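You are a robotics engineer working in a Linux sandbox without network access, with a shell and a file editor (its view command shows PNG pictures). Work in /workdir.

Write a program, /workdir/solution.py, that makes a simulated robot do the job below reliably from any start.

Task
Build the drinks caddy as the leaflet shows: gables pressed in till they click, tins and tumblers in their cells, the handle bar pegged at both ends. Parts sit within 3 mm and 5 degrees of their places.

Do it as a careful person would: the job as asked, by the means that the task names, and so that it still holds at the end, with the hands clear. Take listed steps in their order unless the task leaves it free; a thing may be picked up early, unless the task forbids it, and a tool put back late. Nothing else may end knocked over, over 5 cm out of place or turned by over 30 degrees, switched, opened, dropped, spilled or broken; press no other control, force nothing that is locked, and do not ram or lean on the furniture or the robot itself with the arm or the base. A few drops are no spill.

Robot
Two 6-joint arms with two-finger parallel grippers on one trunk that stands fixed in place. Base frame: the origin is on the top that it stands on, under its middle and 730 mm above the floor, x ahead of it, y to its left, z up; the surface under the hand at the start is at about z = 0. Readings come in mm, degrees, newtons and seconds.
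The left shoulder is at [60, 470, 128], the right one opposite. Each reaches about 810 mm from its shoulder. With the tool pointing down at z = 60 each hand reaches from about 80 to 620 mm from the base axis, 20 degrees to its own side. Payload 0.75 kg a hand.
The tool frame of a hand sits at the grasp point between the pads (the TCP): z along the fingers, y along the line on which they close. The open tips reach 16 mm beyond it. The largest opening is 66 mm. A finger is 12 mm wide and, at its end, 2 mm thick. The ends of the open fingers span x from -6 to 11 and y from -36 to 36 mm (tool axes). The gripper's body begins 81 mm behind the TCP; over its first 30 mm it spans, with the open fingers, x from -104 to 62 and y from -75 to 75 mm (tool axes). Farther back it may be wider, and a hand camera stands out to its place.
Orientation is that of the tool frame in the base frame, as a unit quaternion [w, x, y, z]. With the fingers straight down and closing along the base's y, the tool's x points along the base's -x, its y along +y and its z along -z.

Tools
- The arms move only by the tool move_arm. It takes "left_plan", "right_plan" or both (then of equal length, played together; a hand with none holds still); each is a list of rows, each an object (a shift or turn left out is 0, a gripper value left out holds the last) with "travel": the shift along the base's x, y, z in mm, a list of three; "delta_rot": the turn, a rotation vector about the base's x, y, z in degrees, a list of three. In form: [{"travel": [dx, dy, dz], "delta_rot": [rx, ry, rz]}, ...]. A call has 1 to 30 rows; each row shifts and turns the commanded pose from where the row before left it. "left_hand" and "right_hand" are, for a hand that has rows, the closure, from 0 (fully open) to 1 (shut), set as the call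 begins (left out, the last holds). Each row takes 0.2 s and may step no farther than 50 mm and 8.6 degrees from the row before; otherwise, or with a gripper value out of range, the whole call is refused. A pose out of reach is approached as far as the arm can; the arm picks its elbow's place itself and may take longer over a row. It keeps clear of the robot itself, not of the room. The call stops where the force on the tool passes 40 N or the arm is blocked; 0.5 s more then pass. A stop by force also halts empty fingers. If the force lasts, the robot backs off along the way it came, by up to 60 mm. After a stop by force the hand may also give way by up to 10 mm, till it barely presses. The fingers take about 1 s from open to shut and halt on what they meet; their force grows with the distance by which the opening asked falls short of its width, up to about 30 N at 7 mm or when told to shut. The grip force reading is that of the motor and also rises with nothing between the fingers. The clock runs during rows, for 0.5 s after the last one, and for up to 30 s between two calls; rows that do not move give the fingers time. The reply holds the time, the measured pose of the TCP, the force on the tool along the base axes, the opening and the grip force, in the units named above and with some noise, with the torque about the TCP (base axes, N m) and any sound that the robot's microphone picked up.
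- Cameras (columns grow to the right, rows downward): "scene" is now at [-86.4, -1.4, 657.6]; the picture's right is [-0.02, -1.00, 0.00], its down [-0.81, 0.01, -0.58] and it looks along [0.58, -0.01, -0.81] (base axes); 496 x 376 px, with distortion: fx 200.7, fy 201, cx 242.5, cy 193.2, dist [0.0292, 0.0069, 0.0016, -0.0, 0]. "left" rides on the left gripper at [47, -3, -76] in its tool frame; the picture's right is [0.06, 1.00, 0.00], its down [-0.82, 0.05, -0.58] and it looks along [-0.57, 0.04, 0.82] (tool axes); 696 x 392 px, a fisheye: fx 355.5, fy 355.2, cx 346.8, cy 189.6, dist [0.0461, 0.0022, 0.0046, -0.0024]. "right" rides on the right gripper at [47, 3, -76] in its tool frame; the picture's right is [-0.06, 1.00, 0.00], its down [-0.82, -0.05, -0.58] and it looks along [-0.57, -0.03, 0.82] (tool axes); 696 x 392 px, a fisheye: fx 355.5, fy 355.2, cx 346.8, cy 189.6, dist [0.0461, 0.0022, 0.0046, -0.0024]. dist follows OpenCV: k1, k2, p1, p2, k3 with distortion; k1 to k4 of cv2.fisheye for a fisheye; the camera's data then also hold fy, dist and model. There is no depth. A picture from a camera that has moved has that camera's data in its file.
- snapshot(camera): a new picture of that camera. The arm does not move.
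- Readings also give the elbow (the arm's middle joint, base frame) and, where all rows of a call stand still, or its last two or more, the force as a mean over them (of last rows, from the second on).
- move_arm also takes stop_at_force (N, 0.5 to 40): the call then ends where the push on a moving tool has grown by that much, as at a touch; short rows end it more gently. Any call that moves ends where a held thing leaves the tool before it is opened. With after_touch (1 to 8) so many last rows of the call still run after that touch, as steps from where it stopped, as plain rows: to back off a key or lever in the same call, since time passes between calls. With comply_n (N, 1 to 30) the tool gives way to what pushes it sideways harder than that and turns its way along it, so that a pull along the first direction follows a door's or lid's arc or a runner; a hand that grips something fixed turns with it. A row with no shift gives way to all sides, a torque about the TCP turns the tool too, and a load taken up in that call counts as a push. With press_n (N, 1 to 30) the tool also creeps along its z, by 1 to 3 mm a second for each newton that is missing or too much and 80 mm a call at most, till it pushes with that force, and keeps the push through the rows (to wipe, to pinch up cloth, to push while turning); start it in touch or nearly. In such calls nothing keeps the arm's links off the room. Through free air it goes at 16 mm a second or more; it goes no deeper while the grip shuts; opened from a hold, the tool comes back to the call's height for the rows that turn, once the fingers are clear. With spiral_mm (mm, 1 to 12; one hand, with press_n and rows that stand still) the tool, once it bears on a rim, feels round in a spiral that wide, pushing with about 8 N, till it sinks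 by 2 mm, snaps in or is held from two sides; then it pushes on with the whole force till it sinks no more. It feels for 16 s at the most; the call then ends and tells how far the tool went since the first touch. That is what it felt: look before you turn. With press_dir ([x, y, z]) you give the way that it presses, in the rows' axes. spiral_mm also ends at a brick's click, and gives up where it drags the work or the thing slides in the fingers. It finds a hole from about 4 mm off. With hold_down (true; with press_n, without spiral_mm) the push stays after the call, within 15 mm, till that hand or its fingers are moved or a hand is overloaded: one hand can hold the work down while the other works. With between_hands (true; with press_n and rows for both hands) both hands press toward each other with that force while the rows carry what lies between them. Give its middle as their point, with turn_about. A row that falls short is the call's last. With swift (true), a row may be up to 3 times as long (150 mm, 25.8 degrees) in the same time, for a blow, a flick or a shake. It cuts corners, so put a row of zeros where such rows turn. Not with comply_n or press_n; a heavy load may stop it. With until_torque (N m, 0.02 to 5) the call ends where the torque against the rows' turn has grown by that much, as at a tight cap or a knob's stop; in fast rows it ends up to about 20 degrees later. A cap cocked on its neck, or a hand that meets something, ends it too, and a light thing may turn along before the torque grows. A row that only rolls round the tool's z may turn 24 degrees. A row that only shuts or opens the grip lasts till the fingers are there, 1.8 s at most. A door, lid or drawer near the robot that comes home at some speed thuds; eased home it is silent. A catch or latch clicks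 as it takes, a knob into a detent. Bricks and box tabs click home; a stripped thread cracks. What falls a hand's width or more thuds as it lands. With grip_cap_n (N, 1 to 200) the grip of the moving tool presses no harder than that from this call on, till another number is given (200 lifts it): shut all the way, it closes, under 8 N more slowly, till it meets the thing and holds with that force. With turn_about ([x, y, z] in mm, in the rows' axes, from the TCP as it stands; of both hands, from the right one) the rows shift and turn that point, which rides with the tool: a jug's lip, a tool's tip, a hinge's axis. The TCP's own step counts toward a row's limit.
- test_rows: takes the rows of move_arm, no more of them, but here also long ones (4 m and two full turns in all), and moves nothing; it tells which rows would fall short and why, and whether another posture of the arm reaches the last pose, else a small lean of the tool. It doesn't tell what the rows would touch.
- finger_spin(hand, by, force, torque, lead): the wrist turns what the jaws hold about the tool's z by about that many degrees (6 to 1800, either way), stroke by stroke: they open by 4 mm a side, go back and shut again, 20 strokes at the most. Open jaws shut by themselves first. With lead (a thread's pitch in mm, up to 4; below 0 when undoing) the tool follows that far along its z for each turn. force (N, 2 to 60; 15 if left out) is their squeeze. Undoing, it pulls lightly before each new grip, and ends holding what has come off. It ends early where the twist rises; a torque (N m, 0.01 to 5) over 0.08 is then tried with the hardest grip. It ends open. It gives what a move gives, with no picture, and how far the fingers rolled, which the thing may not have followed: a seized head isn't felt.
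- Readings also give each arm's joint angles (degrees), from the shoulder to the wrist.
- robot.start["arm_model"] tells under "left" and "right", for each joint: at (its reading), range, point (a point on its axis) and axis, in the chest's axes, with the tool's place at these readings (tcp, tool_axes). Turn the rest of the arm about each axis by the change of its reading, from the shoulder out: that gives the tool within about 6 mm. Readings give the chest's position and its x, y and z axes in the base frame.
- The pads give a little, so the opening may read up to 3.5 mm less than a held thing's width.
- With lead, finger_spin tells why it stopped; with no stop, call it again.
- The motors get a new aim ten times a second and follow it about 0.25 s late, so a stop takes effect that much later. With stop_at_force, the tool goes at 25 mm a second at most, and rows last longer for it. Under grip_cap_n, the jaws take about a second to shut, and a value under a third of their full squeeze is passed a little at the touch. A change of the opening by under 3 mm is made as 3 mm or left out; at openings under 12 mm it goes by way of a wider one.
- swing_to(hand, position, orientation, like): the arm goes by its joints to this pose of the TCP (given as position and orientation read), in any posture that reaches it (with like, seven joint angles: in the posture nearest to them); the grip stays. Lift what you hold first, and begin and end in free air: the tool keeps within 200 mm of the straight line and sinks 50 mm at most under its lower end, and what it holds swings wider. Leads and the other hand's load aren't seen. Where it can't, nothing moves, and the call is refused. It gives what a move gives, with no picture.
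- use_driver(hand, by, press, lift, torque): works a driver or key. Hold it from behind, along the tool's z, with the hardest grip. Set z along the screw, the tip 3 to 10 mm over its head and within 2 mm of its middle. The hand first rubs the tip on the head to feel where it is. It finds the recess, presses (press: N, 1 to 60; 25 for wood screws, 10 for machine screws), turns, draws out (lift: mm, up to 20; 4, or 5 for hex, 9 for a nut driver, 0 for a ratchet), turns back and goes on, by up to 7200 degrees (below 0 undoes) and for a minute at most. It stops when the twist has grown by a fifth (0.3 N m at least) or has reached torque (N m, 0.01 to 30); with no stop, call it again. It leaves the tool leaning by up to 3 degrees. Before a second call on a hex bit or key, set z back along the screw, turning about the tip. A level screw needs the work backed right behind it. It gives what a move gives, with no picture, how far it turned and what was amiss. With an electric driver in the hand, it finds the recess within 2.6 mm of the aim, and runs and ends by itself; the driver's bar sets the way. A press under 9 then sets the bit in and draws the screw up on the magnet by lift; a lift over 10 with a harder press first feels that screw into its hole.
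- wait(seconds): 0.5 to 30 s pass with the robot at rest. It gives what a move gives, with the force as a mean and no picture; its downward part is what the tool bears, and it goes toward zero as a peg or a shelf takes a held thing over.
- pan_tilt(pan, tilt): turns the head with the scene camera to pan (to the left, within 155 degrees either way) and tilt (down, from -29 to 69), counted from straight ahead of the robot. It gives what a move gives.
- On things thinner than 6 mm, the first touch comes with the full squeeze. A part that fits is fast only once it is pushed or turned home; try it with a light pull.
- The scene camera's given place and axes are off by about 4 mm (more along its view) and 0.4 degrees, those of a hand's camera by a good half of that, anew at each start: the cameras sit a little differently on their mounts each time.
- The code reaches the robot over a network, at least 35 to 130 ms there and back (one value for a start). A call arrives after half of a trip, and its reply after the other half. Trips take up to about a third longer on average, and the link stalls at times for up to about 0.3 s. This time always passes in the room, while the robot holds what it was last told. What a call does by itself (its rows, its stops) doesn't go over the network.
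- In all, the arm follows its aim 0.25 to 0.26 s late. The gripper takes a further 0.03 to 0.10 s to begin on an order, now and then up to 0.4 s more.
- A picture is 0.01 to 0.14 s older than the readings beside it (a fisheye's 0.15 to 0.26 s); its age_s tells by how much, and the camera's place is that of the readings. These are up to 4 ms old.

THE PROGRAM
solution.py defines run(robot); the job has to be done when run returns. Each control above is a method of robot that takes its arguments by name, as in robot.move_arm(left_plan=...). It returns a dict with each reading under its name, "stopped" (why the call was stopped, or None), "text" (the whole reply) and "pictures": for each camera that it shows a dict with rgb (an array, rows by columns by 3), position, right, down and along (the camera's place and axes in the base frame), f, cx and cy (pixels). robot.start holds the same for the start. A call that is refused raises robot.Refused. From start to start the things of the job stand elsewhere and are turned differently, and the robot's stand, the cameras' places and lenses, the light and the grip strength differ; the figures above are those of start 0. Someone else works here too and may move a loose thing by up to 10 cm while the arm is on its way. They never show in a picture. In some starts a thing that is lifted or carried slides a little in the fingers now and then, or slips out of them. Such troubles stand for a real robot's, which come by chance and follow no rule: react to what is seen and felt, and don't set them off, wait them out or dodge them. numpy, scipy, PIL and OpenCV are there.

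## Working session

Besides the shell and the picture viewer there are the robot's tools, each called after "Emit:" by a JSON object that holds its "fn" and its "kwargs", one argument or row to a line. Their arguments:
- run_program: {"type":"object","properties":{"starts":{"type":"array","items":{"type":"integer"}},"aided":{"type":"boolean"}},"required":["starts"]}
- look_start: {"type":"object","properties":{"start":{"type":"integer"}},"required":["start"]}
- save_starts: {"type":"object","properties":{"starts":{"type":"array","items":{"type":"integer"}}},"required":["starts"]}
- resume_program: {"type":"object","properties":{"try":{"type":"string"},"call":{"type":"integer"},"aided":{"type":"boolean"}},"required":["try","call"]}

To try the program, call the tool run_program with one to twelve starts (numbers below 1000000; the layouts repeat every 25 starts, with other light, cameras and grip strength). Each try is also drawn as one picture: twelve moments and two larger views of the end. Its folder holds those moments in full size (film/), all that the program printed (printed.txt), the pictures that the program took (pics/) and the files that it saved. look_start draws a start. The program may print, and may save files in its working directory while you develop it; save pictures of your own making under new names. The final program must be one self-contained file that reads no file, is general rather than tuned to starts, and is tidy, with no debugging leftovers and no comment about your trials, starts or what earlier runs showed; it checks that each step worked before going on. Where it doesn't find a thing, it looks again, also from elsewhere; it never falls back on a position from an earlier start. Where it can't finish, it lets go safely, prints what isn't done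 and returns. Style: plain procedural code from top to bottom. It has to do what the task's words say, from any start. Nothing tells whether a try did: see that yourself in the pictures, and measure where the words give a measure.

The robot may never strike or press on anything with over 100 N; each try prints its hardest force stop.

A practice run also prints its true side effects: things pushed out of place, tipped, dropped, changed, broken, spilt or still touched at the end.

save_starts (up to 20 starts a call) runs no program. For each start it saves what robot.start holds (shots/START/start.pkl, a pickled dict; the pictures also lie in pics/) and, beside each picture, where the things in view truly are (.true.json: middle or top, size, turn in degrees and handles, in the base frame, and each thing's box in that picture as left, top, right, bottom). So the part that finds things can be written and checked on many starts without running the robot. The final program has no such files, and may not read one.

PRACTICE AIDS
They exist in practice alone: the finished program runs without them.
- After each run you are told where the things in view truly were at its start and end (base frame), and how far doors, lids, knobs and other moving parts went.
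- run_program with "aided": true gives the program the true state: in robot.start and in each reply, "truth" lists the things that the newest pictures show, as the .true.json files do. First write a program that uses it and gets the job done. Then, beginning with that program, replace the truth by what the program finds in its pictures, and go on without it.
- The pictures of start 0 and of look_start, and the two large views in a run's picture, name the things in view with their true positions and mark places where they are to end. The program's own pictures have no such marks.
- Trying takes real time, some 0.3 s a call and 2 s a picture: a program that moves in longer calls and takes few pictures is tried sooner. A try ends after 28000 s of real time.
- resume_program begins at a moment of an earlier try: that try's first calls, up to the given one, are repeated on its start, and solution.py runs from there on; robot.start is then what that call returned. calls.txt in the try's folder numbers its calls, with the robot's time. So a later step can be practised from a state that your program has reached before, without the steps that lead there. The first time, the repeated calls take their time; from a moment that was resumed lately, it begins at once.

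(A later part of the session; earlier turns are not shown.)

Emit:
{"fn": "run_program", "kwargs": {
  "starts": [103,104,105,106,107,108,109,110,111,112,113,114]
}}

```text
start 103: the program ran to its end; ended at 1221 s after 652 calls; force stops 0; side effects: none; picture: runs/039_start103/film.png
truly, at the start (base frame, mm): caddy floor middle [261.0, 191.0, 6.0], turned -124.0 degrees; divider middle [307.0, 467.0, 41.0], turned -67.0 degrees; side rail middle [155.0, -90.0, 35.0], turned -79.0 degrees; handle peg middle [395.0, -49.0, 26.0], turned 154.0 degrees; divider middle [324.0, 426.0, 41.0], turned -67.0 degrees; side rail middle [199.0, -82.0, 35.0], turned -79.0 degrees; handle peg middle [310.0, -116.0, 40.0], turned -130.0 degrees; middle rail middle [243.0, -73.0, 35.0], turned -79.0 degrees; handle bar middle [457.0, 204.0, 8.0], turned 102.0 degrees; orange powder tin middle [476.0, 465.0, 44.0], turned 164.0 degrees; steel tumbler middle [487.0, 22.0, 42.0], turned 85.0 degrees; lemon powder tin middle [487.0, 377.0, 44.0], turned -165.0 degrees; steel tumbler middle [413.0, -175.0, 42.0], turned 83.0 degrees; berry powder tin middle [473.0, 617.0, 44.0], turned 138.0 degrees; steel tumbler middle [619.0, -128.0, 42.0], turned -111.0 degrees; gable middle [272.0, 550.0, 89.0], turned -67.0 degrees
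truly, at the end (base frame, mm): caddy floor middle [212.0, 142.0, 6.0], turned 171.0 degrees; divider middle [245.0, 137.0, 32.0], turned -8.0 degrees; side rail middle [202.0, 76.0, 37.0], turned -9.0 degrees; handle peg middle [102.0, 158.0, 148.0], turned -147.0 degrees; divider middle [179.0, 147.0, 32.0], turned 172.0 degrees; side rail middle [222.0, 207.0, 37.0], turned -9.0 degrees; handle peg middle [321.0, 125.0, 148.0], turned -53.0 degrees; middle rail middle [212.0, 142.0, 37.0], turned -8.0 degrees; handle bar middle [211.0, 142.0, 140.0], turned 172.0 degrees; orange powder tin middle [150.0, 184.0, 56.0], turned 58.0 degrees; steel tumbler middle [273.0, 100.0, 54.0], turned 150.0 degrees; lemon powder tin middle [216.0, 174.0, 56.0], turned -168.0 degrees; steel tumbler middle [207.0, 109.0, 54.0], turned -179.0 degrees; berry powder tin middle [282.0, 165.0, 56.0], turned -51.0 degrees; steel tumbler middle [144.0, 120.0, 54.0], turned -26.0 degrees; gable middle [113.0, 157.0, 80.0], turned 172.0 degrees
Trying again: the lemon tin slipped out of the fingers.
Trying again: a pose is out of the right arm's reach.
BUILT

start 104: the program ran to its end; ended at 1203 s after 686 calls; force stops 0; side effects: none; picture: runs/039_start104/film.png
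truly, at the start (base frame, mm): caddy floor middle [259.0, 29.0, 6.0], turned 92.0 degrees; divider middle [233.0, 284.0, 41.0], turned -109.0 degrees; side rail middle [176.0, -250.0, 35.0], turned -69.0 degrees; handle peg middle [261.0, -150.0, 18.0], turned 9.0 degrees; divider middle [218.0, 241.0, 41.0], turned -109.0 degrees; side rail middle [218.0, -233.0, 35.0], turned -69.0 degrees; handle peg middle [289.0, -206.0, 40.0], turned 167.0 degrees; middle rail middle [259.0, -217.0, 35.0], turned -69.0 degrees; handle bar middle [415.0, 70.0, 8.0], turned -70.0 degrees; orange powder tin middle [401.0, 252.0, 44.0], turned 42.0 degrees; steel tumbler middle [423.0, -167.0, 42.0], turned -59.0 degrees; lemon powder tin middle [484.0, 267.0, 44.0], turned 179.0 degrees; steel tumbler middle [444.0, -256.0, 42.0], turned 145.0 degrees; berry powder tin middle [441.0, 484.0, 44.0], turned 121.0 degrees; steel tumbler middle [430.0, -388.0, 42.0], turned 12.0 degrees; gable middle [261.0, 369.0, 89.0], turned -109.0 degrees
truly, at the end (base frame, mm): caddy floor middle [196.0, 43.0, 6.0], turned 71.0 degrees; divider middle [207.0, 74.0, 32.0], turned 71.0 degrees; side rail middle [134.0, 65.0, 37.0], turned -110.0 degrees; handle peg middle [233.0, 148.0, 148.0], turned 175.0 degrees; divider middle [185.0, 12.0, 32.0], turned 71.0 degrees; side rail middle [259.0, 21.0, 37.0], turned -109.0 degrees; handle peg middle [159.0, -62.0, 148.0], turned 116.0 degrees; middle rail middle [196.0, 43.0, 37.0], turned -109.0 degrees; handle bar middle [196.0, 43.0, 140.0], turned -110.0 degrees; orange powder tin middle [143.0, -11.0, 56.0], turned 40.0 degrees; steel tumbler middle [250.0, 94.0, 54.0], turned -51.0 degrees; lemon powder tin middle [165.0, 54.0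, 56.0], turned 126.0 degrees; steel tumbler middle [227.0, 31.0, 54.0], turned -97.0 degrees; berry powder tin middle [186.0, 116.0, 56.0], turned 95.0 degrees; steel tumbler middle [204.0, -30.0, 54.0], turned -102.0 degrees; gable middle [163.0, -51.0, 80.0], turned -109.0 degrees
Trying again: the divider slipped out of the fingers.
Trying again: the lemon tin is not where it was.
Trying again: the tumbler has slid in the fingers.
BUILT

start 105: the program ran to its end; ended at 1610 s after 831 calls; force stops 0; side effects: none; picture: runs/039_start105/film.png
truly, at the start (base frame, mm): caddy floor middle [263.0, 2.0, 6.0], turned 1.0 degrees; divider middle [165.0, 247.0, 41.0], turned -66.0 degrees; side rail middle [210.0, -261.0, 35.0], turned -97.0 degrees; handle peg middle [352.0, -249.0, 40.0], turned 83.0 degrees; divider middle [184.0, 206.0, 41.0], turned -66.0 degrees; side rail middle [254.0, -267.0, 35.0], turned -97.0 degrees; handle peg middle [305.0, -403.0, 26.0], turned 176.0 degrees; middle rail middle [299.0, -272.0, 35.0], turned -97.0 degrees; handle bar middle [417.0, -42.0, 8.0], turned -95.0 degrees; orange powder tin middle [330.0, 212.0, 44.0], turned -76.0 degrees; steel tumbler middle [491.0, -187.0, 42.0], turned 90.0 degrees; lemon powder tin middle [407.0, 220.0, 44.0], turned -96.0 degrees; steel tumbler middle [496.0, -278.0, 42.0], turned -127.0 degrees; berry powder tin middle [408.0, 324.0, 44.0], turned -31.0 degrees; steel tumbler middle [461.0, -449.0, 42.0], turned -74.0 degrees; gable middle [128.0, 329.0, 89.0], turned -66.0 degrees
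truly, at the end (base frame, mm): caddy floor middle [252.0, -8.0, 6.0], turned 67.0 degrees; divider middle [265.0, 22.0, 32.0], turned 67.0 degrees; side rail middle [191.0, 18.0, 37.0], turned -113.0 degrees; handle peg middle [295.0, 95.0, 148.0], turned -158.0 degrees; divider middle [239.0, -39.0, 32.0], turned 67.0 degrees; side rail middle [312.0, -34.0, 37.0], turned -113.0 degrees; handle peg middle [209.0, -110.0, 148.0], turned -130.0 degrees; middle rail middle [252.0, -8.0, 37.0], turned -113.0 degrees; handle bar middle [252.0, -8.0, 140.0], turned -113.0 degrees; orange powder tin middle [197.0, -57.0, 56.0], turned -163.0 degrees; steel tumbler middle [308.0, 39.0, 54.0], turned 118.0 degrees; lemon powder tin middle [222.0, 4.0, 56.0], turned -117.0 degrees; steel tumbler middle [282.0, -21.0, 54.0], turned 95.0 degrees; berry powder tin middle [248.0, 65.0, 56.0], turned 88.0 degrees; steel tumbler middle [255.0, -83.0, 54.0], turned 70.0 degrees; gable middle [213.0, -99.0, 80.0], turned -113.0 degrees
Trying again: the peg has slid in the fingers.
Trying again: the peg does not go home.
Trying again: the peg does not show in the fingers.
Trying again: the peg is gone from its place.
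BUILT

start 106: the program ran to its end; ended at 1299 s after 729 calls; force stops 0; side effects: none; picture: runs/039_start106/film.png
truly, at the start (base frame, mm): caddy floor middle [232.0, 62.0, 6.0], turned -164.0 degrees; divider middle [264.0, 326.0, 41.0], turned -95.0 degrees; side rail middle [130.0, -234.0, 35.0], turned -58.0 degrees; handle peg middle [261.0, -128.0, 26.0], turned -9.0 degrees; divider middle [260.0, 281.0, 41.0], turned -95.0 degrees; side rail middle [168.0, -211.0, 35.0], turned -58.0 degrees; handle peg middle [261.0, -213.0, 40.0], turned 9.0 degrees; middle rail middle [206.0, -187.0, 35.0], turned -58.0 degrees; handle bar middle [436.0, 51.0, 8.0], turned -96.0 degrees; orange powder tin middle [469.0, 362.0, 44.0], turned 112.0 degrees; steel tumbler middle [494.0, -163.0, 42.0], turned 179.0 degrees; lemon powder tin middle [434.0, 270.0, 44.0], turned -156.0 degrees; steel tumbler middle [409.0, -244.0, 42.0], turned 146.0 degrees; berry powder tin middle [271.0, 530.0, 44.0], turned 39.0 degrees; steel tumbler middle [578.0, -259.0, 42.0], turned 158.0 degrees; gable middle [272.0, 416.0, 89.0], turned -95.0 degrees
truly, at the end (base frame, mm): caddy floor middle [198.0, 57.0, 6.0], turned -91.0 degrees; divider middle [198.0, 90.0, 32.0], turned -91.0 degrees; side rail middle [264.0, 56.0, 37.0], turned -91.0 degrees; handle peg middle [197.0, -53.0, 148.0], turned 40.0 degrees; divider middle [197.0, 24.0, 32.0], turned -91.0 degrees; side rail middle [132.0, 58.0, 37.0], turned -91.0 degrees; handle peg middle [199.0, 170.0, 148.0], turned 146.0 degrees; middle rail middle [198.0, 57.0, 37.0], turned -91.0 degrees; handle bar middle [198.0, 58.0, 140.0], turned -91.0 degrees; orange powder tin middle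 [232.0, 124.0, 56.0], turned -66.0 degrees; steel tumbler middle [165.0, -8.0, 54.0], turned 125.0 degrees; lemon powder tin middle [230.0, 56.0, 56.0], turned 179.0 degrees; steel tumbler middle [165.0, 58.0, 54.0], turned -156.0 degrees; berry powder tin middle [230.0, -10.0, 56.0], turned 89.0 degrees; steel tumbler middle [165.0, 125.0, 54.0], turned -132.0 degrees; gable middle [199.0, 157.0, 80.0], turned -91.0 degrees
Trying again: the tumbler is not where it was.
Trying again: the tumbler is off its place.
BUILT

start 107: the program ran to its end; ended at 1565 s after 823 calls; force stops 0; side effects: none; picture: runs/039_start107/film.png
truly, at the start (base frame, mm): caddy floor middle [194.0, 34.0, 6.0], turned 171.0 degrees; divider middle [198.0, 267.0, 41.0], turned -115.0 degrees; side rail middle [185.0, -266.0, 35.0], turned -95.0 degrees; handle peg middle [308.0, -206.0, 18.0], turned 170.0 degrees; divider middle [179.0, 226.0, 41.0], turned -115.0 degrees; side rail middle [229.0, -270.0, 35.0], turned -95.0 degrees; handle peg middle [329.0, -334.0, 40.0], turned -66.0 degrees; middle rail middle [274.0, -274.0, 35.0], turned -95.0 degrees; handle bar middle [460.0, 6.0, 8.0], turned -76.0 degrees; orange powder tin middle [393.0, 188.0, 44.0], turned 159.0 degrees; steel tumbler middle [451.0, -187.0, 42.0], turned 64.0 degrees; lemon powder tin middle [477.0, 198.0, 44.0], turned -84.0 degrees; steel tumbler middle [552.0, -295.0, 42.0], turned -117.0 degrees; berry powder tin middle [400.0, 305.0, 44.0], turned -62.0 degrees; steel tumbler middle [450.0, -337.0, 42.0], turned -73.0 degrees; gable middle [237.0, 348.0, 89.0], turned -115.0 degrees
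truly, at the end (base frame, mm): caddy floor middle [231.0, 21.0, 6.0], turned -112.0 degrees; divider middle [244.0, 52.0, 32.0], turned 68.0 degrees; side rail middle [293.0, -4.0, 37.0], turned -112.0 degrees; handle peg middle [273.0, 123.0, 148.0], turned 175.0 degrees; divider middle [219.0, -9.0, 32.0], turned -112.0 degrees; side rail middle [170.0, 46.0, 37.0], turned -112.0 degrees; handle peg middle [189.0, -83.0, 148.0], turned -19.0 degrees; middle rail middle [232.0, 21.0, 37.0], turned -112.0 degrees; handle bar middle [231.0, 21.0, 140.0], turned -112.0 degrees; orange powder tin middle [177.0, -29.0, 56.0], turned 84.0 degrees; steel tumbler middle [264.0, 8.0, 54.0], turned 177.0 degrees; lemon powder tin middle [200.0, 34.0, 56.0], turned 153.0 degrees; steel tumbler middle [287.0, 69.0, 54.0], turned -4.0 degrees; berry powder tin middle [225.0, 94.0, 56.0], turned 70.0 degrees; steel tumbler middle [236.0, -53.0, 54.0], turned -11.0 degrees; gable middle [269.0, 113.0, 80.0], turned 68.0 degrees
Trying again: the gable slipped out of the fingers.
Trying again: the side rail has slid in the fingers.
Trying again: the peg is gone from its place.
Trying again: the peg is off its place.
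BUILT

start 108: the program ran to its end; ended at 1245 s after 702 calls; force stops 0; side effects: none; picture: runs/039_start108/film.png
truly, at the start (base frame, mm): caddy floor middle [242.0, 28.0, 6.0], turned -12.0 degrees; divider middle [230.0, 228.0, 41.0], turned -89.0 degrees; side rail middle [119.0, -243.0, 35.0], turned -89.0 degrees; handle peg middle [282.0, -208.0, 26.0], turned 36.0 degrees; divider middle [231.0, 183.0, 41.0], turned -89.0 degrees; side rail middle [164.0, -242.0, 35.0], turned -89.0 degrees; handle peg middle [260.0, -271.0, 40.0], turned 91.0 degrees; middle rail middle [209.0, -242.0, 35.0], turned -89.0 degrees; handle bar middle [403.0, 16.0, 8.0], turned -89.0 degrees; orange powder tin middle [461.0, 261.0, 44.0], turned 91.0 degrees; steel tumbler middle [344.0, -244.0, 42.0], turned 108.0 degrees; lemon powder tin middle [375.0, 203.0, 44.0], turned 108.0 degrees; steel tumbler middle [431.0, -224.0, 42.0], turned 110.0 degrees; berry powder tin middle [458.0, 346.0, 44.0], turned -33.0 degrees; steel tumbler middle [399.0, -383.0, 42.0], turned 178.0 degrees; gable middle [229.0, 318.0, 89.0], turned -89.0 degrees
truly, at the end (base frame, mm): caddy floor middle [190.0, 16.0, 6.0], turned 69.0 degrees; divider middle [201.0, 47.0, 32.0], turned -111.0 degrees; side rail middle [128.0, 39.0, 37.0], turned -111.0 degrees; handle peg middle [150.0, -87.0, 148.0], turned 108.0 degrees; divider middle [178.0, -15.0, 32.0], turned -111.0 degrees; side rail middle [252.0, -7.0, 37.0], turned -111.0 degrees; handle peg middle [229.0, 121.0, 148.0], turned 10.0 degrees; middle rail middle [189.0, 17.0, 37.0], turned -111.0 degrees; handle bar middle [190.0, 17.0, 140.0], turned -111.0 degrees; orange powder tin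 middle [136.0, -33.0, 56.0], turned 54.0 degrees; steel tumbler middle [220.0, 4.0, 54.0], turned -114.0 degrees; lemon powder tin middle [159.0, 28.0, 56.0], turned 83.0 degrees; steel tumbler middle [243.0, 66.0, 54.0], turned 124.0 degrees; berry powder tin middle [181.0, 89.0, 56.0], turned 74.0 degrees; steel tumbler middle [197.0, -57.0, 54.0], turned 72.0 degrees; gable middle [155.0, -77.0, 80.0], turned 69.0 degrees
Trying again: the middle rail has slid in the fingers.
BUILT

start 109: the program ran to its end; ended at 1382 s after 757 calls; force stops 0; side effects: none; picture: runs/039_start109/film.png
truly, at the start (base frame, mm): caddy floor middle [218.0, 201.0, 6.0], turned 40.0 degrees; divider middle [255.0, 426.0, 41.0], turned -88.0 degrees; side rail middle [130.0, -86.0, 35.0], turned -88.0 degrees; handle peg middle [253.0, -27.0, 18.0], turned 155.0 degrees; divider middle [257.0, 381.0, 41.0], turned -88.0 degrees; side rail middle [175.0, -84.0, 35.0], turned -88.0 degrees; handle peg middle [323.0, -189.0, 26.0], turned 180.0 degrees; middle rail middle [220.0, -83.0, 35.0], turned -88.0 degrees; handle bar middle [403.0, 199.0, 8.0], turned -95.0 degrees; orange powder tin middle [492.0, 504.0, 44.0], turned 49.0 degrees; steel tumbler middle [484.0, 144.0, 42.0], turned 168.0 degrees; lemon powder tin middle [425.0, 410.0, 44.0], turned -109.0 degrees; steel tumbler middle [430.0, -127.0, 42.0], turned 178.0 degrees; berry powder tin middle [348.0, 605.0, 44.0], turned 111.0 degrees; steel tumbler middle [474.0, -236.0, 42.0], turned 127.0 degrees; gable middle [251.0, 522.0, 89.0], turned -88.0 degrees
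truly, at the end (base frame, mm): caddy floor middle [236.0, 120.0, 6.0], turned -8.0 degrees; divider middle [269.0, 115.0, 32.0], turned -8.0 degrees; side rail middle [227.0, 55.0, 37.0], turned -8.0 degrees; handle peg middle [494.0, 39.0, 8.0], turned -28.0 degrees; divider middle [204.0, 125.0, 32.0], turned 172.0 degrees; side rail middle [246.0, 186.0, 37.0], turned -8.0 degrees; handle peg middle [125.0, 136.0, 148.0], turned -143.0 degrees; middle rail middle [237.0, 120.0, 37.0], turned -8.0 degrees; handle bar middle [234.0, 120.0, 140.0], turned -9.0 degrees; orange powder tin middle [175.0, 163.0, 56.0], turned -52.0 degrees; steel tumbler middle [232.0, 86.0, 54.0], turned 107.0 degrees; lemon powder tin middle [241.0, 151.0, 56.0], turned -160.0 degrees; steel tumbler middle [166.0, 96.0, 54.0], turned -123.0 degrees; berry powder tin middle [306.0, 143.0, 56.0], turned -178.0 degrees; steel tumbler middle [298.0, 78.0, 54.0], turned 73.0 degrees; gable middle [335.0, 106.0, 80.0], turned -8.0 degrees
Trying again: a pose is out of the left arm's reach.
Trying again: no arm can get at the peg.
Trying again: no arm can get at the peg.
BUILT

start 110: the program ran to its end; ended at 773 s after 371 calls; force stops 0; side effects: none; picture: runs/039_start110/film.png
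truly, at the start (base frame, mm): caddy floor middle [261.0, 24.0, 6.0], turned -84.0 degrees; divider middle [185.0, 247.0, 41.0], turned -116.0 degrees; side rail middle [189.0, -277.0, 35.0], turned -92.0 degrees; handle peg middle [351.0, -245.0, 26.0], turned 164.0 degrees; divider middle [166.0, 206.0, 41.0], turned -116.0 degrees; side rail middle [234.0, -278.0, 35.0], turned -92.0 degrees; handle peg middle [329.0, -310.0, 40.0], turned 88.0 degrees; middle rail middle [279.0, -279.0, 35.0], turned -92.0 degrees; handle bar middle [445.0, -12.0, 8.0], turned -66.0 degrees; orange powder tin middle [429.0, 262.0, 44.0], turned 104.0 degrees; steel tumbler middle [413.0, -195.0, 42.0], turned 127.0 degrees; lemon powder tin middle [402.0, 172.0, 44.0], turned 88.0 degrees; steel tumbler middle [415.0, -294.0, 42.0], turned 135.0 degrees; berry powder tin middle [315.0, 437.0, 44.0], turned -48.0 degrees; steel tumbler middle [477.0, -384.0, 42.0], turned -150.0 degrees; gable middle [224.0, 328.0, 89.0], turned -116.0 degrees
truly, at the end (base frame, mm): caddy floor middle [256.0, 21.0, 6.0], turned -98.0 degrees; divider middle [251.0, -12.0, 32.0], turned 82.0 degrees; side rail middle [189.0, -277.0, 35.0], turned -92.0 degrees; handle peg middle [351.0, -245.0, 26.0], turned 164.0 degrees; divider middle [260.0, 54.0, 32.0], turned 82.0 degrees; side rail middle [234.0, -278.0, 35.0], turned -92.0 degrees; handle peg middle [329.0, -310.0, 40.0], turned 88.0 degrees; middle rail middle [279.0, -279.0, 35.0], turned -92.0 degrees; handle bar middle [445.0, -12.0, 8.0], turned -66.0 degrees; orange powder tin middle [429.0, 262.0, 44.0], turned 104.0 degrees; steel tumbler middle [413.0, -195.0, 42.0], turned 127.0 degrees; lemon powder tin middle [402.0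, 172.0, 44.0], turned 88.0 degrees; steel tumbler middle [415.0, -294.0, 42.0], turned 135.0 degrees; berry powder tin middle [314.0, 438.0, 44.0], turned -48.0 degrees; steel tumbler middle [477.0, -384.0, 42.0], turned -150.0 degrees; gable middle [365.0, 355.0, 37.0], turned 126.0 degrees
Trying again: the gable cannot change hands.
Trying again: the gable cannot change hands.
Trying again: the gable cannot change hands.
Trying again: the gable is gone from its place.
Trying again: no arm can take the gable to its place.
FAILED Trouble('no arm can take the gable to its place')

start 111: the program ran to its end; ended at 1420 s after 727 calls; force stops 0; side effects: none; picture: runs/039_start111/film.png
truly, at the start (base frame, mm): caddy floor middle [178.0, -13.0, 6.0], turned -103.0 degrees; divider middle [203.0, 224.0, 41.0], turned -115.0 degrees; side rail middle [212.0, -336.0, 35.0], turned -55.0 degrees; handle peg middle [310.0, -232.0, 40.0], turned 125.0 degrees; divider middle [184.0, 184.0, 41.0], turned -115.0 degrees; side rail middle [249.0, -310.0, 35.0], turned -55.0 degrees; handle peg middle [311.0, -284.0, 33.0], turned 66.0 degrees; middle rail middle [285.0, -286.0, 35.0], turned -55.0 degrees; handle bar middle [410.0, 18.0, 8.0], turned -139.0 degrees; orange powder tin middle [369.0, 304.0, 44.0], turned -38.0 degrees; steel tumbler middle [450.0, -184.0, 42.0], turned -74.0 degrees; lemon powder tin middle [355.0, 196.0, 44.0], turned 105.0 degrees; steel tumbler middle [566.0, -283.0, 42.0], turned -161.0 degrees; berry powder tin middle [392.0, 437.0, 44.0], turned -14.0 degrees; steel tumbler middle [522.0, -391.0, 42.0], turned -20.0 degrees; gable middle [242.0, 306.0, 89.0], turned -115.0 degrees
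truly, at the end (base frame, mm): caddy floor middle [210.0, -1.0, 6.0], turned -100.0 degrees; divider middle [216.0, 32.0, 32.0], turned -100.0 degrees; side rail middle [275.0, -13.0, 37.0], turned -100.0 degrees; handle peg middle [191.0, -109.0, 148.0], turned -87.0 degrees; divider middle [204.0, -33.0, 32.0], turned -100.0 degrees; side rail middle [145.0, 11.0, 37.0], turned -100.0 degrees; handle peg middle [330.0, -294.0, 18.0], turned -153.0 degrees; middle rail middle [210.0, 0.0, 37.0], turned 80.0 degrees; handle bar middle [210.0, 0.0, 140.0], turned -100.0 degrees; orange powder tin middle [166.0, -62.0, 56.0], turned -175.0 degrees; steel tumbler middle [243.0, -6.0, 54.0], turned -137.0 degrees; lemon powder tin middle [177.0, 4.0, 56.0], turned -21.0 degrees; steel tumbler middle [254.0, 58.0, 54.0], turned -100.0 degrees; berry powder tin middle [188.0, 69.0, 56.0], turned 148.0 degrees; steel tumbler middle [229.0, -73.0, 54.0], turned 138.0 degrees; gable middle [192.0, -99.0, 80.0], turned 80.0 degrees
Trying again: the tumbler is not where it was.
Trying again: the bar cannot change hands.
Trying again: the bar cannot change hands.
Trying again: the bar cannot change hands.
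Trying again: the peg is gone from its place.
Trying again: the peg has slid in the fingers.
Trying again: the fingers met something on their way to the peg.
Trying again: the fingers met something on their way to the peg.
Trying again: no arm can get at the peg.
FAILED Trouble('the fingers met something on their way to the peg')

start 112: the program ran to its end; ended at 1065 s after 593 calls; force stops 0; side effects: none; picture: runs/039_start112/film.png
truly, at the start (base frame, mm): caddy floor middle [317.0, 87.0, 6.0], turned -1.0 degrees; divider middle [268.0, 308.0, 41.0], turned -88.0 degrees; side rail middle [98.0, -161.0, 35.0], turned -92.0 degrees; handle peg middle [240.0, -78.0, 18.0], turned 89.0 degrees; divider middle [269.0, 263.0, 41.0], turned -88.0 degrees; side rail middle [143.0, -162.0, 35.0], turned -92.0 degrees; handle peg middle [393.0, -231.0, 26.0], turned 157.0 degrees; middle rail middle [188.0, -164.0, 35.0], turned -92.0 degrees; handle bar middle [488.0, 68.0, 8.0], turned 94.0 degrees; orange powder tin middle [435.0, 337.0, 44.0], turned 80.0 degrees; steel tumbler middle [344.0, -105.0, 42.0], turned 154.0 degrees; lemon powder tin middle [403.0, 251.0, 44.0], turned 112.0 degrees; steel tumbler middle [501.0, -196.0, 42.0], turned 132.0 degrees; berry powder tin middle [400.0, 568.0, 44.0], turned 47.0 degrees; steel tumbler middle [583.0, -303.0, 42.0], turned 83.0 degrees; gable middle [265.0, 398.0, 89.0], turned -88.0 degrees
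truly, at the end (base frame, mm): caddy floor middle [199.0, 83.0, 6.0], turned 79.0 degrees; divider middle [206.0, 116.0, 32.0], turned 79.0 degrees; side rail middle [265.0, 70.0, 37.0], turned -101.0 degrees; handle peg middle [240.0, -78.0, 18.0], turned 89.0 degrees; divider middle [193.0, 51.0, 32.0], turned -101.0 degrees; side rail middle [135.0, 96.0, 37.0], turned -101.0 degrees; handle peg middle [393.0, -231.0, 26.0], turned 157.0 degrees; middle rail middle [200.0, 83.0, 37.0], turned -101.0 degrees; handle bar middle [488.0, 68.0, 8.0], turned 94.0 degrees; orange powder tin middle [245.0, 142.0, 56.0], turned -78.0 degrees; steel tumbler middle [166.0, 88.0, 54.0], turned -170.0 degrees; lemon powder tin middle [233.0, 76.0, 56.0], turned -29.0 degrees; steel tumbler middle [154.0, 26.0, 54.0], turned 76.0 degrees; berry powder tin middle [219.0, 11.0, 56.0], turned 0.0 degrees; steel tumbler middle [180.0, 155.0, 54.0], turned 118.0 degrees; gable middle [218.0, 181.0, 80.0], turned -101.0 degrees
Trying again: a pose is out of the left arm's reach.
Trying again: the tumbler is not where it was.
Trying again: a pose is out of the right arm's reach.
Trying again: no arm can get at the bar.
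Trying again: no arm can get at the bar.
Trying again: no arm can get at the bar.
Trying again: no arm can get at the bar.
Trying again: no arm can get at the bar.
FAILED Trouble('no arm can get at the bar')

start 113: the program ran to its end; ended at 1816 s after 1001 calls; force stops 0; side effects: none; picture: runs/039_start113/film.png
truly, at the start (base frame, mm): caddy floor middle [235.0, 75.0, 6.0], turned -107.0 degrees; divider middle [284.0, 332.0, 41.0], turned -106.0 degrees; side rail middle [127.0, -218.0, 35.0], turned -77.0 degrees; handle peg middle [269.0, -128.0, 18.0], turned -136.0 degrees; divider middle [271.0, 289.0, 41.0], turned -106.0 degrees; side rail middle [171.0, -208.0, 35.0], turned -77.0 degrees; handle peg middle [236.0, -171.0, 18.0], turned -169.0 degrees; middle rail middle [215.0, -197.0, 35.0], turned -77.0 degrees; handle bar middle [434.0, 71.0, 8.0], turned 97.0 degrees; orange powder tin middle [462.0, 380.0, 44.0], turned 166.0 degrees; steel tumbler middle [408.0, -149.0, 42.0], turned 46.0 degrees; lemon powder tin middle [466.0, 263.0, 44.0], turned 171.0 degrees; steel tumbler middle [506.0, -207.0, 42.0], turned -42.0 degrees; berry powder tin middle [404.0, 593.0, 44.0], turned -24.0 degrees; steel tumbler middle [362.0, -328.0, 42.0], turned 125.0 degrees; gable middle [309.0, 418.0, 89.0], turned -106.0 degrees
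truly, at the end (base frame, mm): caddy floor middle [212.0, 58.0, 6.0], turned -117.0 degrees; divider middle [197.0, 28.0, 32.0], turned -117.0 degrees; side rail middle [271.0, 28.0, 37.0], turned -117.0 degrees; handle peg middle [162.0, -41.0, 148.0], turned -173.0 degrees; divider middle [227.0, 87.0, 32.0], turned -117.0 degrees; side rail middle [153.0, 88.0, 37.0], turned -117.0 degrees; handle peg middle [263.0, 157.0, 148.0], turned -12.0 degrees; middle rail middle [213.0, 58.0, 37.0], turned -117.0 degrees; handle bar middle [212.0, 58.0, 140.0], turned 63.0 degrees; orange powder tin middle [152.0, 13.0, 56.0], turned 40.0 degrees; steel tumbler middle [213.0, -16.0, 54.0], turned 160.0 degrees; lemon powder tin middle [183.0, 72.0, 56.0], turned -143.0 degrees; steel tumbler middle [272.0, 101.0, 54.0], turned 60.0 degrees; berry powder tin middle [212.0, 131.0, 56.0], turned -76.0 degrees; steel tumbler middle [244.0, 42.0, 54.0], turned -86.0 degrees; gable middle [168.0, -31.0, 80.0], turned -117.0 degrees
Trying again: the tumbler is gone from its place.
Trying again: the tumbler is off its place.
Trying again: the tumbler is not where it was.
Trying again: the orange tin is off its place.
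Trying again: the peg has slid in the fingers.
Trying again: the peg is off its place.
Trying again: the peg is off its place.
Trying again: the peg is off its place.
Trying again: the peg is off its place.
BUILT

start 114: the program ran to its end; ended at 2225 s after 1184 calls; force stops 0; side effects: none; picture: runs/039_start114/film.png
truly, at the start (base frame, mm): caddy floor middle [239.0, 158.0, 6.0], turned -177.0 degrees; divider middle [261.0, 334.0, 41.0], turned -94.0 degrees; side rail middle [119.0, -190.0, 35.0], turned -85.0 degrees; handle peg middle [231.0, -117.0, 18.0], turned 180.0 degrees; divider middle [258.0, 289.0, 41.0], turned -94.0 degrees; side rail middle [164.0, -186.0, 35.0], turned -85.0 degrees; handle peg middle [245.0, -223.0, 40.0], turned -1.0 degrees; middle rail middle [209.0, -182.0, 35.0], turned -85.0 degrees; handle bar middle [404.0, 68.0, 8.0], turned -96.0 degrees; orange powder tin middle [528.0, 418.0, 44.0], turned 108.0 degrees; steel tumbler middle [355.0, -107.0, 42.0], turned -176.0 degrees; lemon powder tin middle [409.0, 308.0, 44.0], turned 55.0 degrees; steel tumbler middle [483.0, -109.0, 42.0], turned -164.0 degrees; berry powder tin middle [408.0, 418.0, 44.0], turned 141.0 degrees; steel tumbler middle [536.0, -326.0, 42.0], turned -49.0 degrees; gable middle [268.0, 423.0, 89.0], turned -94.0 degrees
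truly, at the end (base frame, mm): caddy floor middle [204.0, 62.0, 6.0], turned -100.0 degrees; divider middle [210.0, 95.0, 32.0], turned 80.0 degrees; side rail middle [270.0, 51.0, 37.0], turned -100.0 degrees; handle peg middle [185.0, -48.0, 148.0], turned -100.0 degrees; divider middle [199.0, 30.0, 32.0], turned -100.0 degrees; side rail middle [139.0, 73.0, 37.0], turned -100.0 degrees; handle peg middle [223.0, 171.0, 148.0], turned -24.0 degrees; middle rail middle [205.0, 62.0, 37.0], turned -100.0 degrees; handle bar middle [204.0, 61.0, 140.0], turned -100.0 degrees; orange powder tin middle [162.0, 1.0, 56.0], turned 39.0 degrees; steel tumbler middle [226.0, -8.0, 54.0], turned -66.0 degrees; lemon powder tin middle [172.0, 67.0, 56.0], turned -162.0 degrees; steel tumbler middle [249.0, 122.0, 54.0], turned -135.0 degrees; berry powder tin middle [184.0, 131.0, 56.0], turned -163.0 degrees; steel tumbler middle [235.0, 57.0, 54.0], turned 87.0 degrees; gable middle [221.0, 160.0, 80.0], turned -100.0 degrees
Trying again: a pose is out of the left arm's reach.
Trying again: the berry tin has slid in the fingers.
Trying again: the fingers met something on their way to the peg.
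Trying again: the peg is off its place.
Trying again: the peg does not go home.
Trying again: the peg does not go home.
Trying again: the peg is gone from its place.
Trying again: the peg does not go home.
Trying again: the peg is off its place.
Trying again: the peg is off its place.
Trying again: the peg is off its place.
Trying again: the peg is off its place.
FAILED Trouble('the peg is off its place')
```

```bash
cd /workdir; cat runs/039_start1*/log.txt | grep HEAD | awk '{print $4,$5}' | sort -n | awk '{a[NR]=$0} END{print a[1];print a[2];print a[3];print a[5];print a[10];print a[int(NR/2)]; print NR}'; grep -h "cpu" runs/039_start1*/log.txt | awk '{printf "%d ",$4}'; echo; grep -h "SPIRAL" runs/039_start1*/log.txt | wc -l;  ./lg 039_start109 "====|TROUBLE|plan|handover|grasp|move_caddy|seats|patch" 200 | tail -28
```

```text
0.59 131
0.59 242
0.64 108
0.64 355
0.66 282
0.73 344
200
166 207 286 165 237 176 257 83 211 179 324 405 
20
```

```bash
cd /workdir && cat lg; grep -E "====|TROUBLE|plan|handover|grasp|move_caddy|seats|patch" runs/039_start109/log.txt | tail -22 | cut -c1-190; grep -c SPIRAL runs/039_start1*/log.txt | tr '\n' ' '
```

```text
#!/bin/bash
# lg RUN pattern-start [lines]
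f=$(ls -d /workdir/runs/$1*|head -1)/log.txt
grep -v -E "joints allow|KEY stop|^ +[~^]+$" $f | sed -n "/$2/,\$p" | sed -e 's/  */ /g' -e 's/\.\([] ]\)/\1/g' -e 's/\[ /[/g' -e 's/array//g' | cut -c1-170 | head -n ${3:-30}
[561 942] grasp bar left 16 [397.4 201.5   8.2] lean 0 tool [-0.03 -0.42 -0.91]
[597 1006] ==== peg
[597 1006] plan ('left', 36) 6.8s
[603 1032] grasp peg left 16 [ 326.6 -186.9   26.1] lean 2 tool [ 0.42 -0.54 -0.73]
[631 1075] ==== peg
[631 1075] plan None 2.5s
[631 1075] TROUBLE peg no arm can get at the peg ['pick_up']
[631 1075] ==== peg
[635 1085] patch [250. -22.  10.] peg (array([248., -22.,   9.]), array([0.41, 0.91, 0.04]))
[635 1085] move_caddy [233. 122.  -8.] [233. 122.  -8.]
[635 1085] plan None 2.7s
[635 1085] TROUBLE peg no arm can get at the peg ['pick_up']
[635 1085] ==== peg
[639 1103] patch [248. -22.   9.] peg (array([251., -23.,  18.]), array([0.41, 0.91, 0.01]))
[639 1103] move_caddy [233. 122.  -8.] [233. 122.  -8.]
[639 1103] plan ('left', 202) 19.0s
[645 1146] grasp peg left 52 [250.5 -24.1  17.3] lean 90 tool [ 0.  0. -1.]
[651 1156] handover from left {'left': 17, 'right': 46}
[659 1174] grasp peg right 6 [414.9 -14.  215.8] lean 127 tool [0.15 0.98 0.13]
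[666 1186] handover from right {'left': 17, 'right': 46}
[676 1210] grasp peg left 16 [400.2  54.3 165. ] lean 37 tool [-0.11 -0.77 -0.62]
[755 1370] seats [('peg', [1.1, 1.1, 0.4]), ('peg', [-1.0, 0.0, 0.5])]
runs/039_start103/log.txt:0 runs/039_start104/log.txt:0 runs/039_start105/log.txt:3 runs/039_start106/log.txt:0 runs/039_start107/log.txt:4 runs/039_start108/log.txt:0 runs/039_start109/log.txt:2 runs/039_start110/log.txt:1 runs/039_start111/log.txt:0 runs/039_start112/log.txt:0 runs/039_start113/log.txt:3 runs/039_start114/log.txt:7 
```

```bash
cd /workdir && ./lg 039_start109 "^.676 " 200 | grep -v "fit .* measure_hold" | cut -c1-150 | head -90
```

```text
[676 1210] grasp peg left 16 [400.2 54.3 165 ] lean 37 tool [-0.11 -0.77 -0.62]
[681 1218] got [-0.2 0 -0.1 0 0.1 0 ] 13.9
[687 1240] fit 172 watch all:66 err 0.7 firm 0.53
[687 1240] HEAD 0.67 396 [-3 -2 -1]
[690 1243] fit 173 confirm all:81 err 1.7 firm 0.73
[693 1245] held moved [-1 -0 -1.3 0.2 0.1 -0 ] floor [0.4 0.1 -1 ] 
[694 1246] at 42 [-0.4 -0.4 42.9 0 0.1 -0.2] [5 -8.8 3.8]
[695 1248] at 34 [-0.4 -0.2 34.5 0.1 0.1 -0.2] [3.3 -4.5 4 ]
[697 1248] held moved [0.1 0 -0.3 -0.1 -0.1 -0 ] floor [0.5 -0.5 0.4] 
[698 1254] at 30.5 [-0.4 -0.9 28.7 -0.3 -0.1 0.4] [-3.4 5.4 -1.3]
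[699 1255] at 28 [-0.2 0.4 28.4 -0.2 -0.1 0 ] [4.7 -6.8 3.6]
[700 1257] at 20 [0.4 0.4 26.3 0.6 0.4 0.2] [5.6 -8.7 7.4]
[701 1258] at 34 [0.8 0.2 33.8 0.2 -0 -0.2] [-6.4 7.9 -4.6]
[703 1258] held moved [-0.3 0.1 0.3 0 -0.4 0 ] floor [0.4 -0 0.3] 
[704 1260] at 30.5 [1 0.6 31.7 0 0.1 -0.3] [-4.2 6.5 -0.8]
[705 1262] at 28 [1.1 0.9 27.1 -0.1 -0.2 -0.1] [1 -1.9 4.4]
[706 1264] at 31 [0.3 0.2 30.8 -0.2 -0.1 0 ] [-1.5 2.1 -3.8]
[707 1264] at 28 [-0.1 0.5 27.9 -0.1 0 -0.1] [5.8 -9.7 3.1]
[708 1266] at 20 [0.1 0.1 25.7 0.4 0.4 0.2] [6.5 -10.2 5.8]
[708 1266] SPIRAL
[709 1279] KEY the left tool went since the first touch [9.0, 5.0, -5.4]
[711 1279] held moved [3.4 -0.1 -6.4 -0.2 2.5 0 ] floor [-0.6 -0.8 0.4] 
[713 1279] held moved [-0.1 -0.2 0.1 0.1 -0.3 0 ] floor [0.1 -0 0 ] 
[714 1287] at 34 [-3.9 -1.2 25.7 -1.1 -0.4 0.6] [-4 10.2 3.9]
[716 1287] held moved [-0.5 -0.1 -1.3 -0.1 2.4 0 ] floor [-0.3 0.4 0 ] 
[717 1293] at 30.5 [-2 -0.3 26.4 -0.9 -0.5 0.3] [4.5 -5.5 10.3]
[718 1295] at 28 [-1 -0.4 26.2 -0.2 0.1 -0.1] [5.7 -5.7 10.2]
[719 1296] at 31 [3.3 2.1 26.4 0.1 -0.6 0 ] [-0.8 4.3 -4.3]
[720 1298] at 28 [1.9 2.6 26.8 0.4 -0.4 -0.1] [-0.9 -0.5 0.1]
[721 1300] at 31 [2.3 0.4 27.1 -0.1 -0.6 -0.1] [-2.7 3.8 -4.1]
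[722 1300] at 28 [1 1.7 26.4 0.3 -0.3 -0.2] [2 -4.9 3.8]
[723 1302] at 20 [0.1 2 25.5 0.4 0.6 -0.1] [0.6 -5.1 15 ]
[724 1304] at 34 [1.7 0.6 30.6 -0.4 -0.2 -0 ] [-6.4 8.7 -4.7]
[726 1304] held moved [-0.7 -0 -0.3 0.2 -1.9 -0 ] floor [-0 0.2 -0.3] 
[727 1310] at 30.5 [0.3 1.1 26.5 -0.6 -0.1 0 ] [-7.3 8.7 5.4]
[728 1310] at 28 [0.3 0.9 26.8 -0.2 0.1 -0.1] [3.3 -6.3 6.5]
[729 1312] at 20 [0.1 0.5 26.6 0.7 0.6 -0.2] [2.5 -7.2 12.5]
[729 1312] SPIRAL
[730 1322] STOP stopped in row 10 (left hand): it sank and bears again, or is held from two sides; the commanded pose is now the measured one
[730 1322] KEY the left tool went since the first touch [-6.0, -2.3, -8.2]
[732 1322] held moved [-5.7 0 -1.7 0.2 -3.9 -0 ] floor [0.5 0.1 0.4] 
[734 1322] held moved [-0.3 -0 0.1 0.1 -2 -0 ] floor [0 0 0] 
[735 1333] at -1.5 [1.3 1.8 2.3 0.5 0.3 -0.3] [-9.3 9.1 3.9]
[737 1333] held moved [-0.9 0.2 0.2 -0.1 -0.1 0.1] floor [-0.2 -0.5 0 ] 
[738 1339] at 5 [0.1 0.2 2.1 -0 -0.1 -0.2] [-7.2 7.4 -3.2]
[739 1340] at -1.5 [-0.8 1 1.9 0.3 0.5 0 ] [2 -5.1 16 ]
[740 1343] bear [-0 -0 -5] [-1.3 1 1.7 0.2 0.8 -0.1] [0.8 -3.6 14.9]
[741 1345] bear [-0 -0 -10] [-1.7 1 1.3 0.3 0.9 -0.1] [1.1 -0.2 20.1]
[742 1348] bear [0 0 0] [-2 1 1.6 0.2 1 -0.1] [-2.1 1.6 7.8]
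[744 1348] held moved [-0.4 -0.1 0.6 0 0.6 -0 ] floor [-0.3 0.1 -0.2] 
[745 1354] at 5 [-0.4 -0.5 2.8 -0.2 0.1 0.1] [-3.8 5.7 -4.3]
[746 1355] at -1.5 [-1 0.3 1 0.1 0.4 -0 ] [4.4 -7.3 12.9]
[748 1355] held moved [-0.4 -0.1 0.9 0 0.8 -0.1] floor [-0 0.1 0 ] 
[751 1364] fit 186 confirm all:71 err 1.1 firm 0.42
[751 1364] after [233 122 -8]
[751 1364] checkpoint 751
[755 1370] fit 187 confirm all:78 err 1.7 firm 0.72
[755 1370] seats [('peg', [1.1, 1.1, 0.4]), ('peg', [-1.0, 0.0, 0.5])]
[755 1370] BUILT
[757 1382] cpu 257.285977306
```

```bash
cd /workdir && cat dev/lk.py | head -30; python dev/lk.py 039_start109 702 703 710 711 747 748 750 753 755 s0.75 c3
```

```text
"""lk.py RUN call.. : raw pictures with the believed bodies drawn (nearest pictures to these calls)"""
import sys,glob; sys.path.insert(0,'/workdir/dev')
from ov import *
run=glob.glob('/workdir/runs/'+sys.argv[1]+'*')[0]; V=hook_views(run); ims=[]; sc=0.6; cols=2
for a in sys.argv[2:]:
    if a[0]=='s': sc=float(a[1:]); continue
    if a[0]=='c': cols=int(a[1:]); continue
    lo,hi=(list(map(int,a.split('-')))*2)[:2]
    for v in V:
        if lo<=v.call<=hi:
            im=draw(v,[new_body(k,T) for k,T in v.k['bodies'] if T is not None]); cv2.putText(im,'%d %s %s'%(v.call,v.camera,v.who),(10,40),0,1.2,(255,255,0),2); ims.append(im)
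sheet(ims,cols,'a',sc)
```

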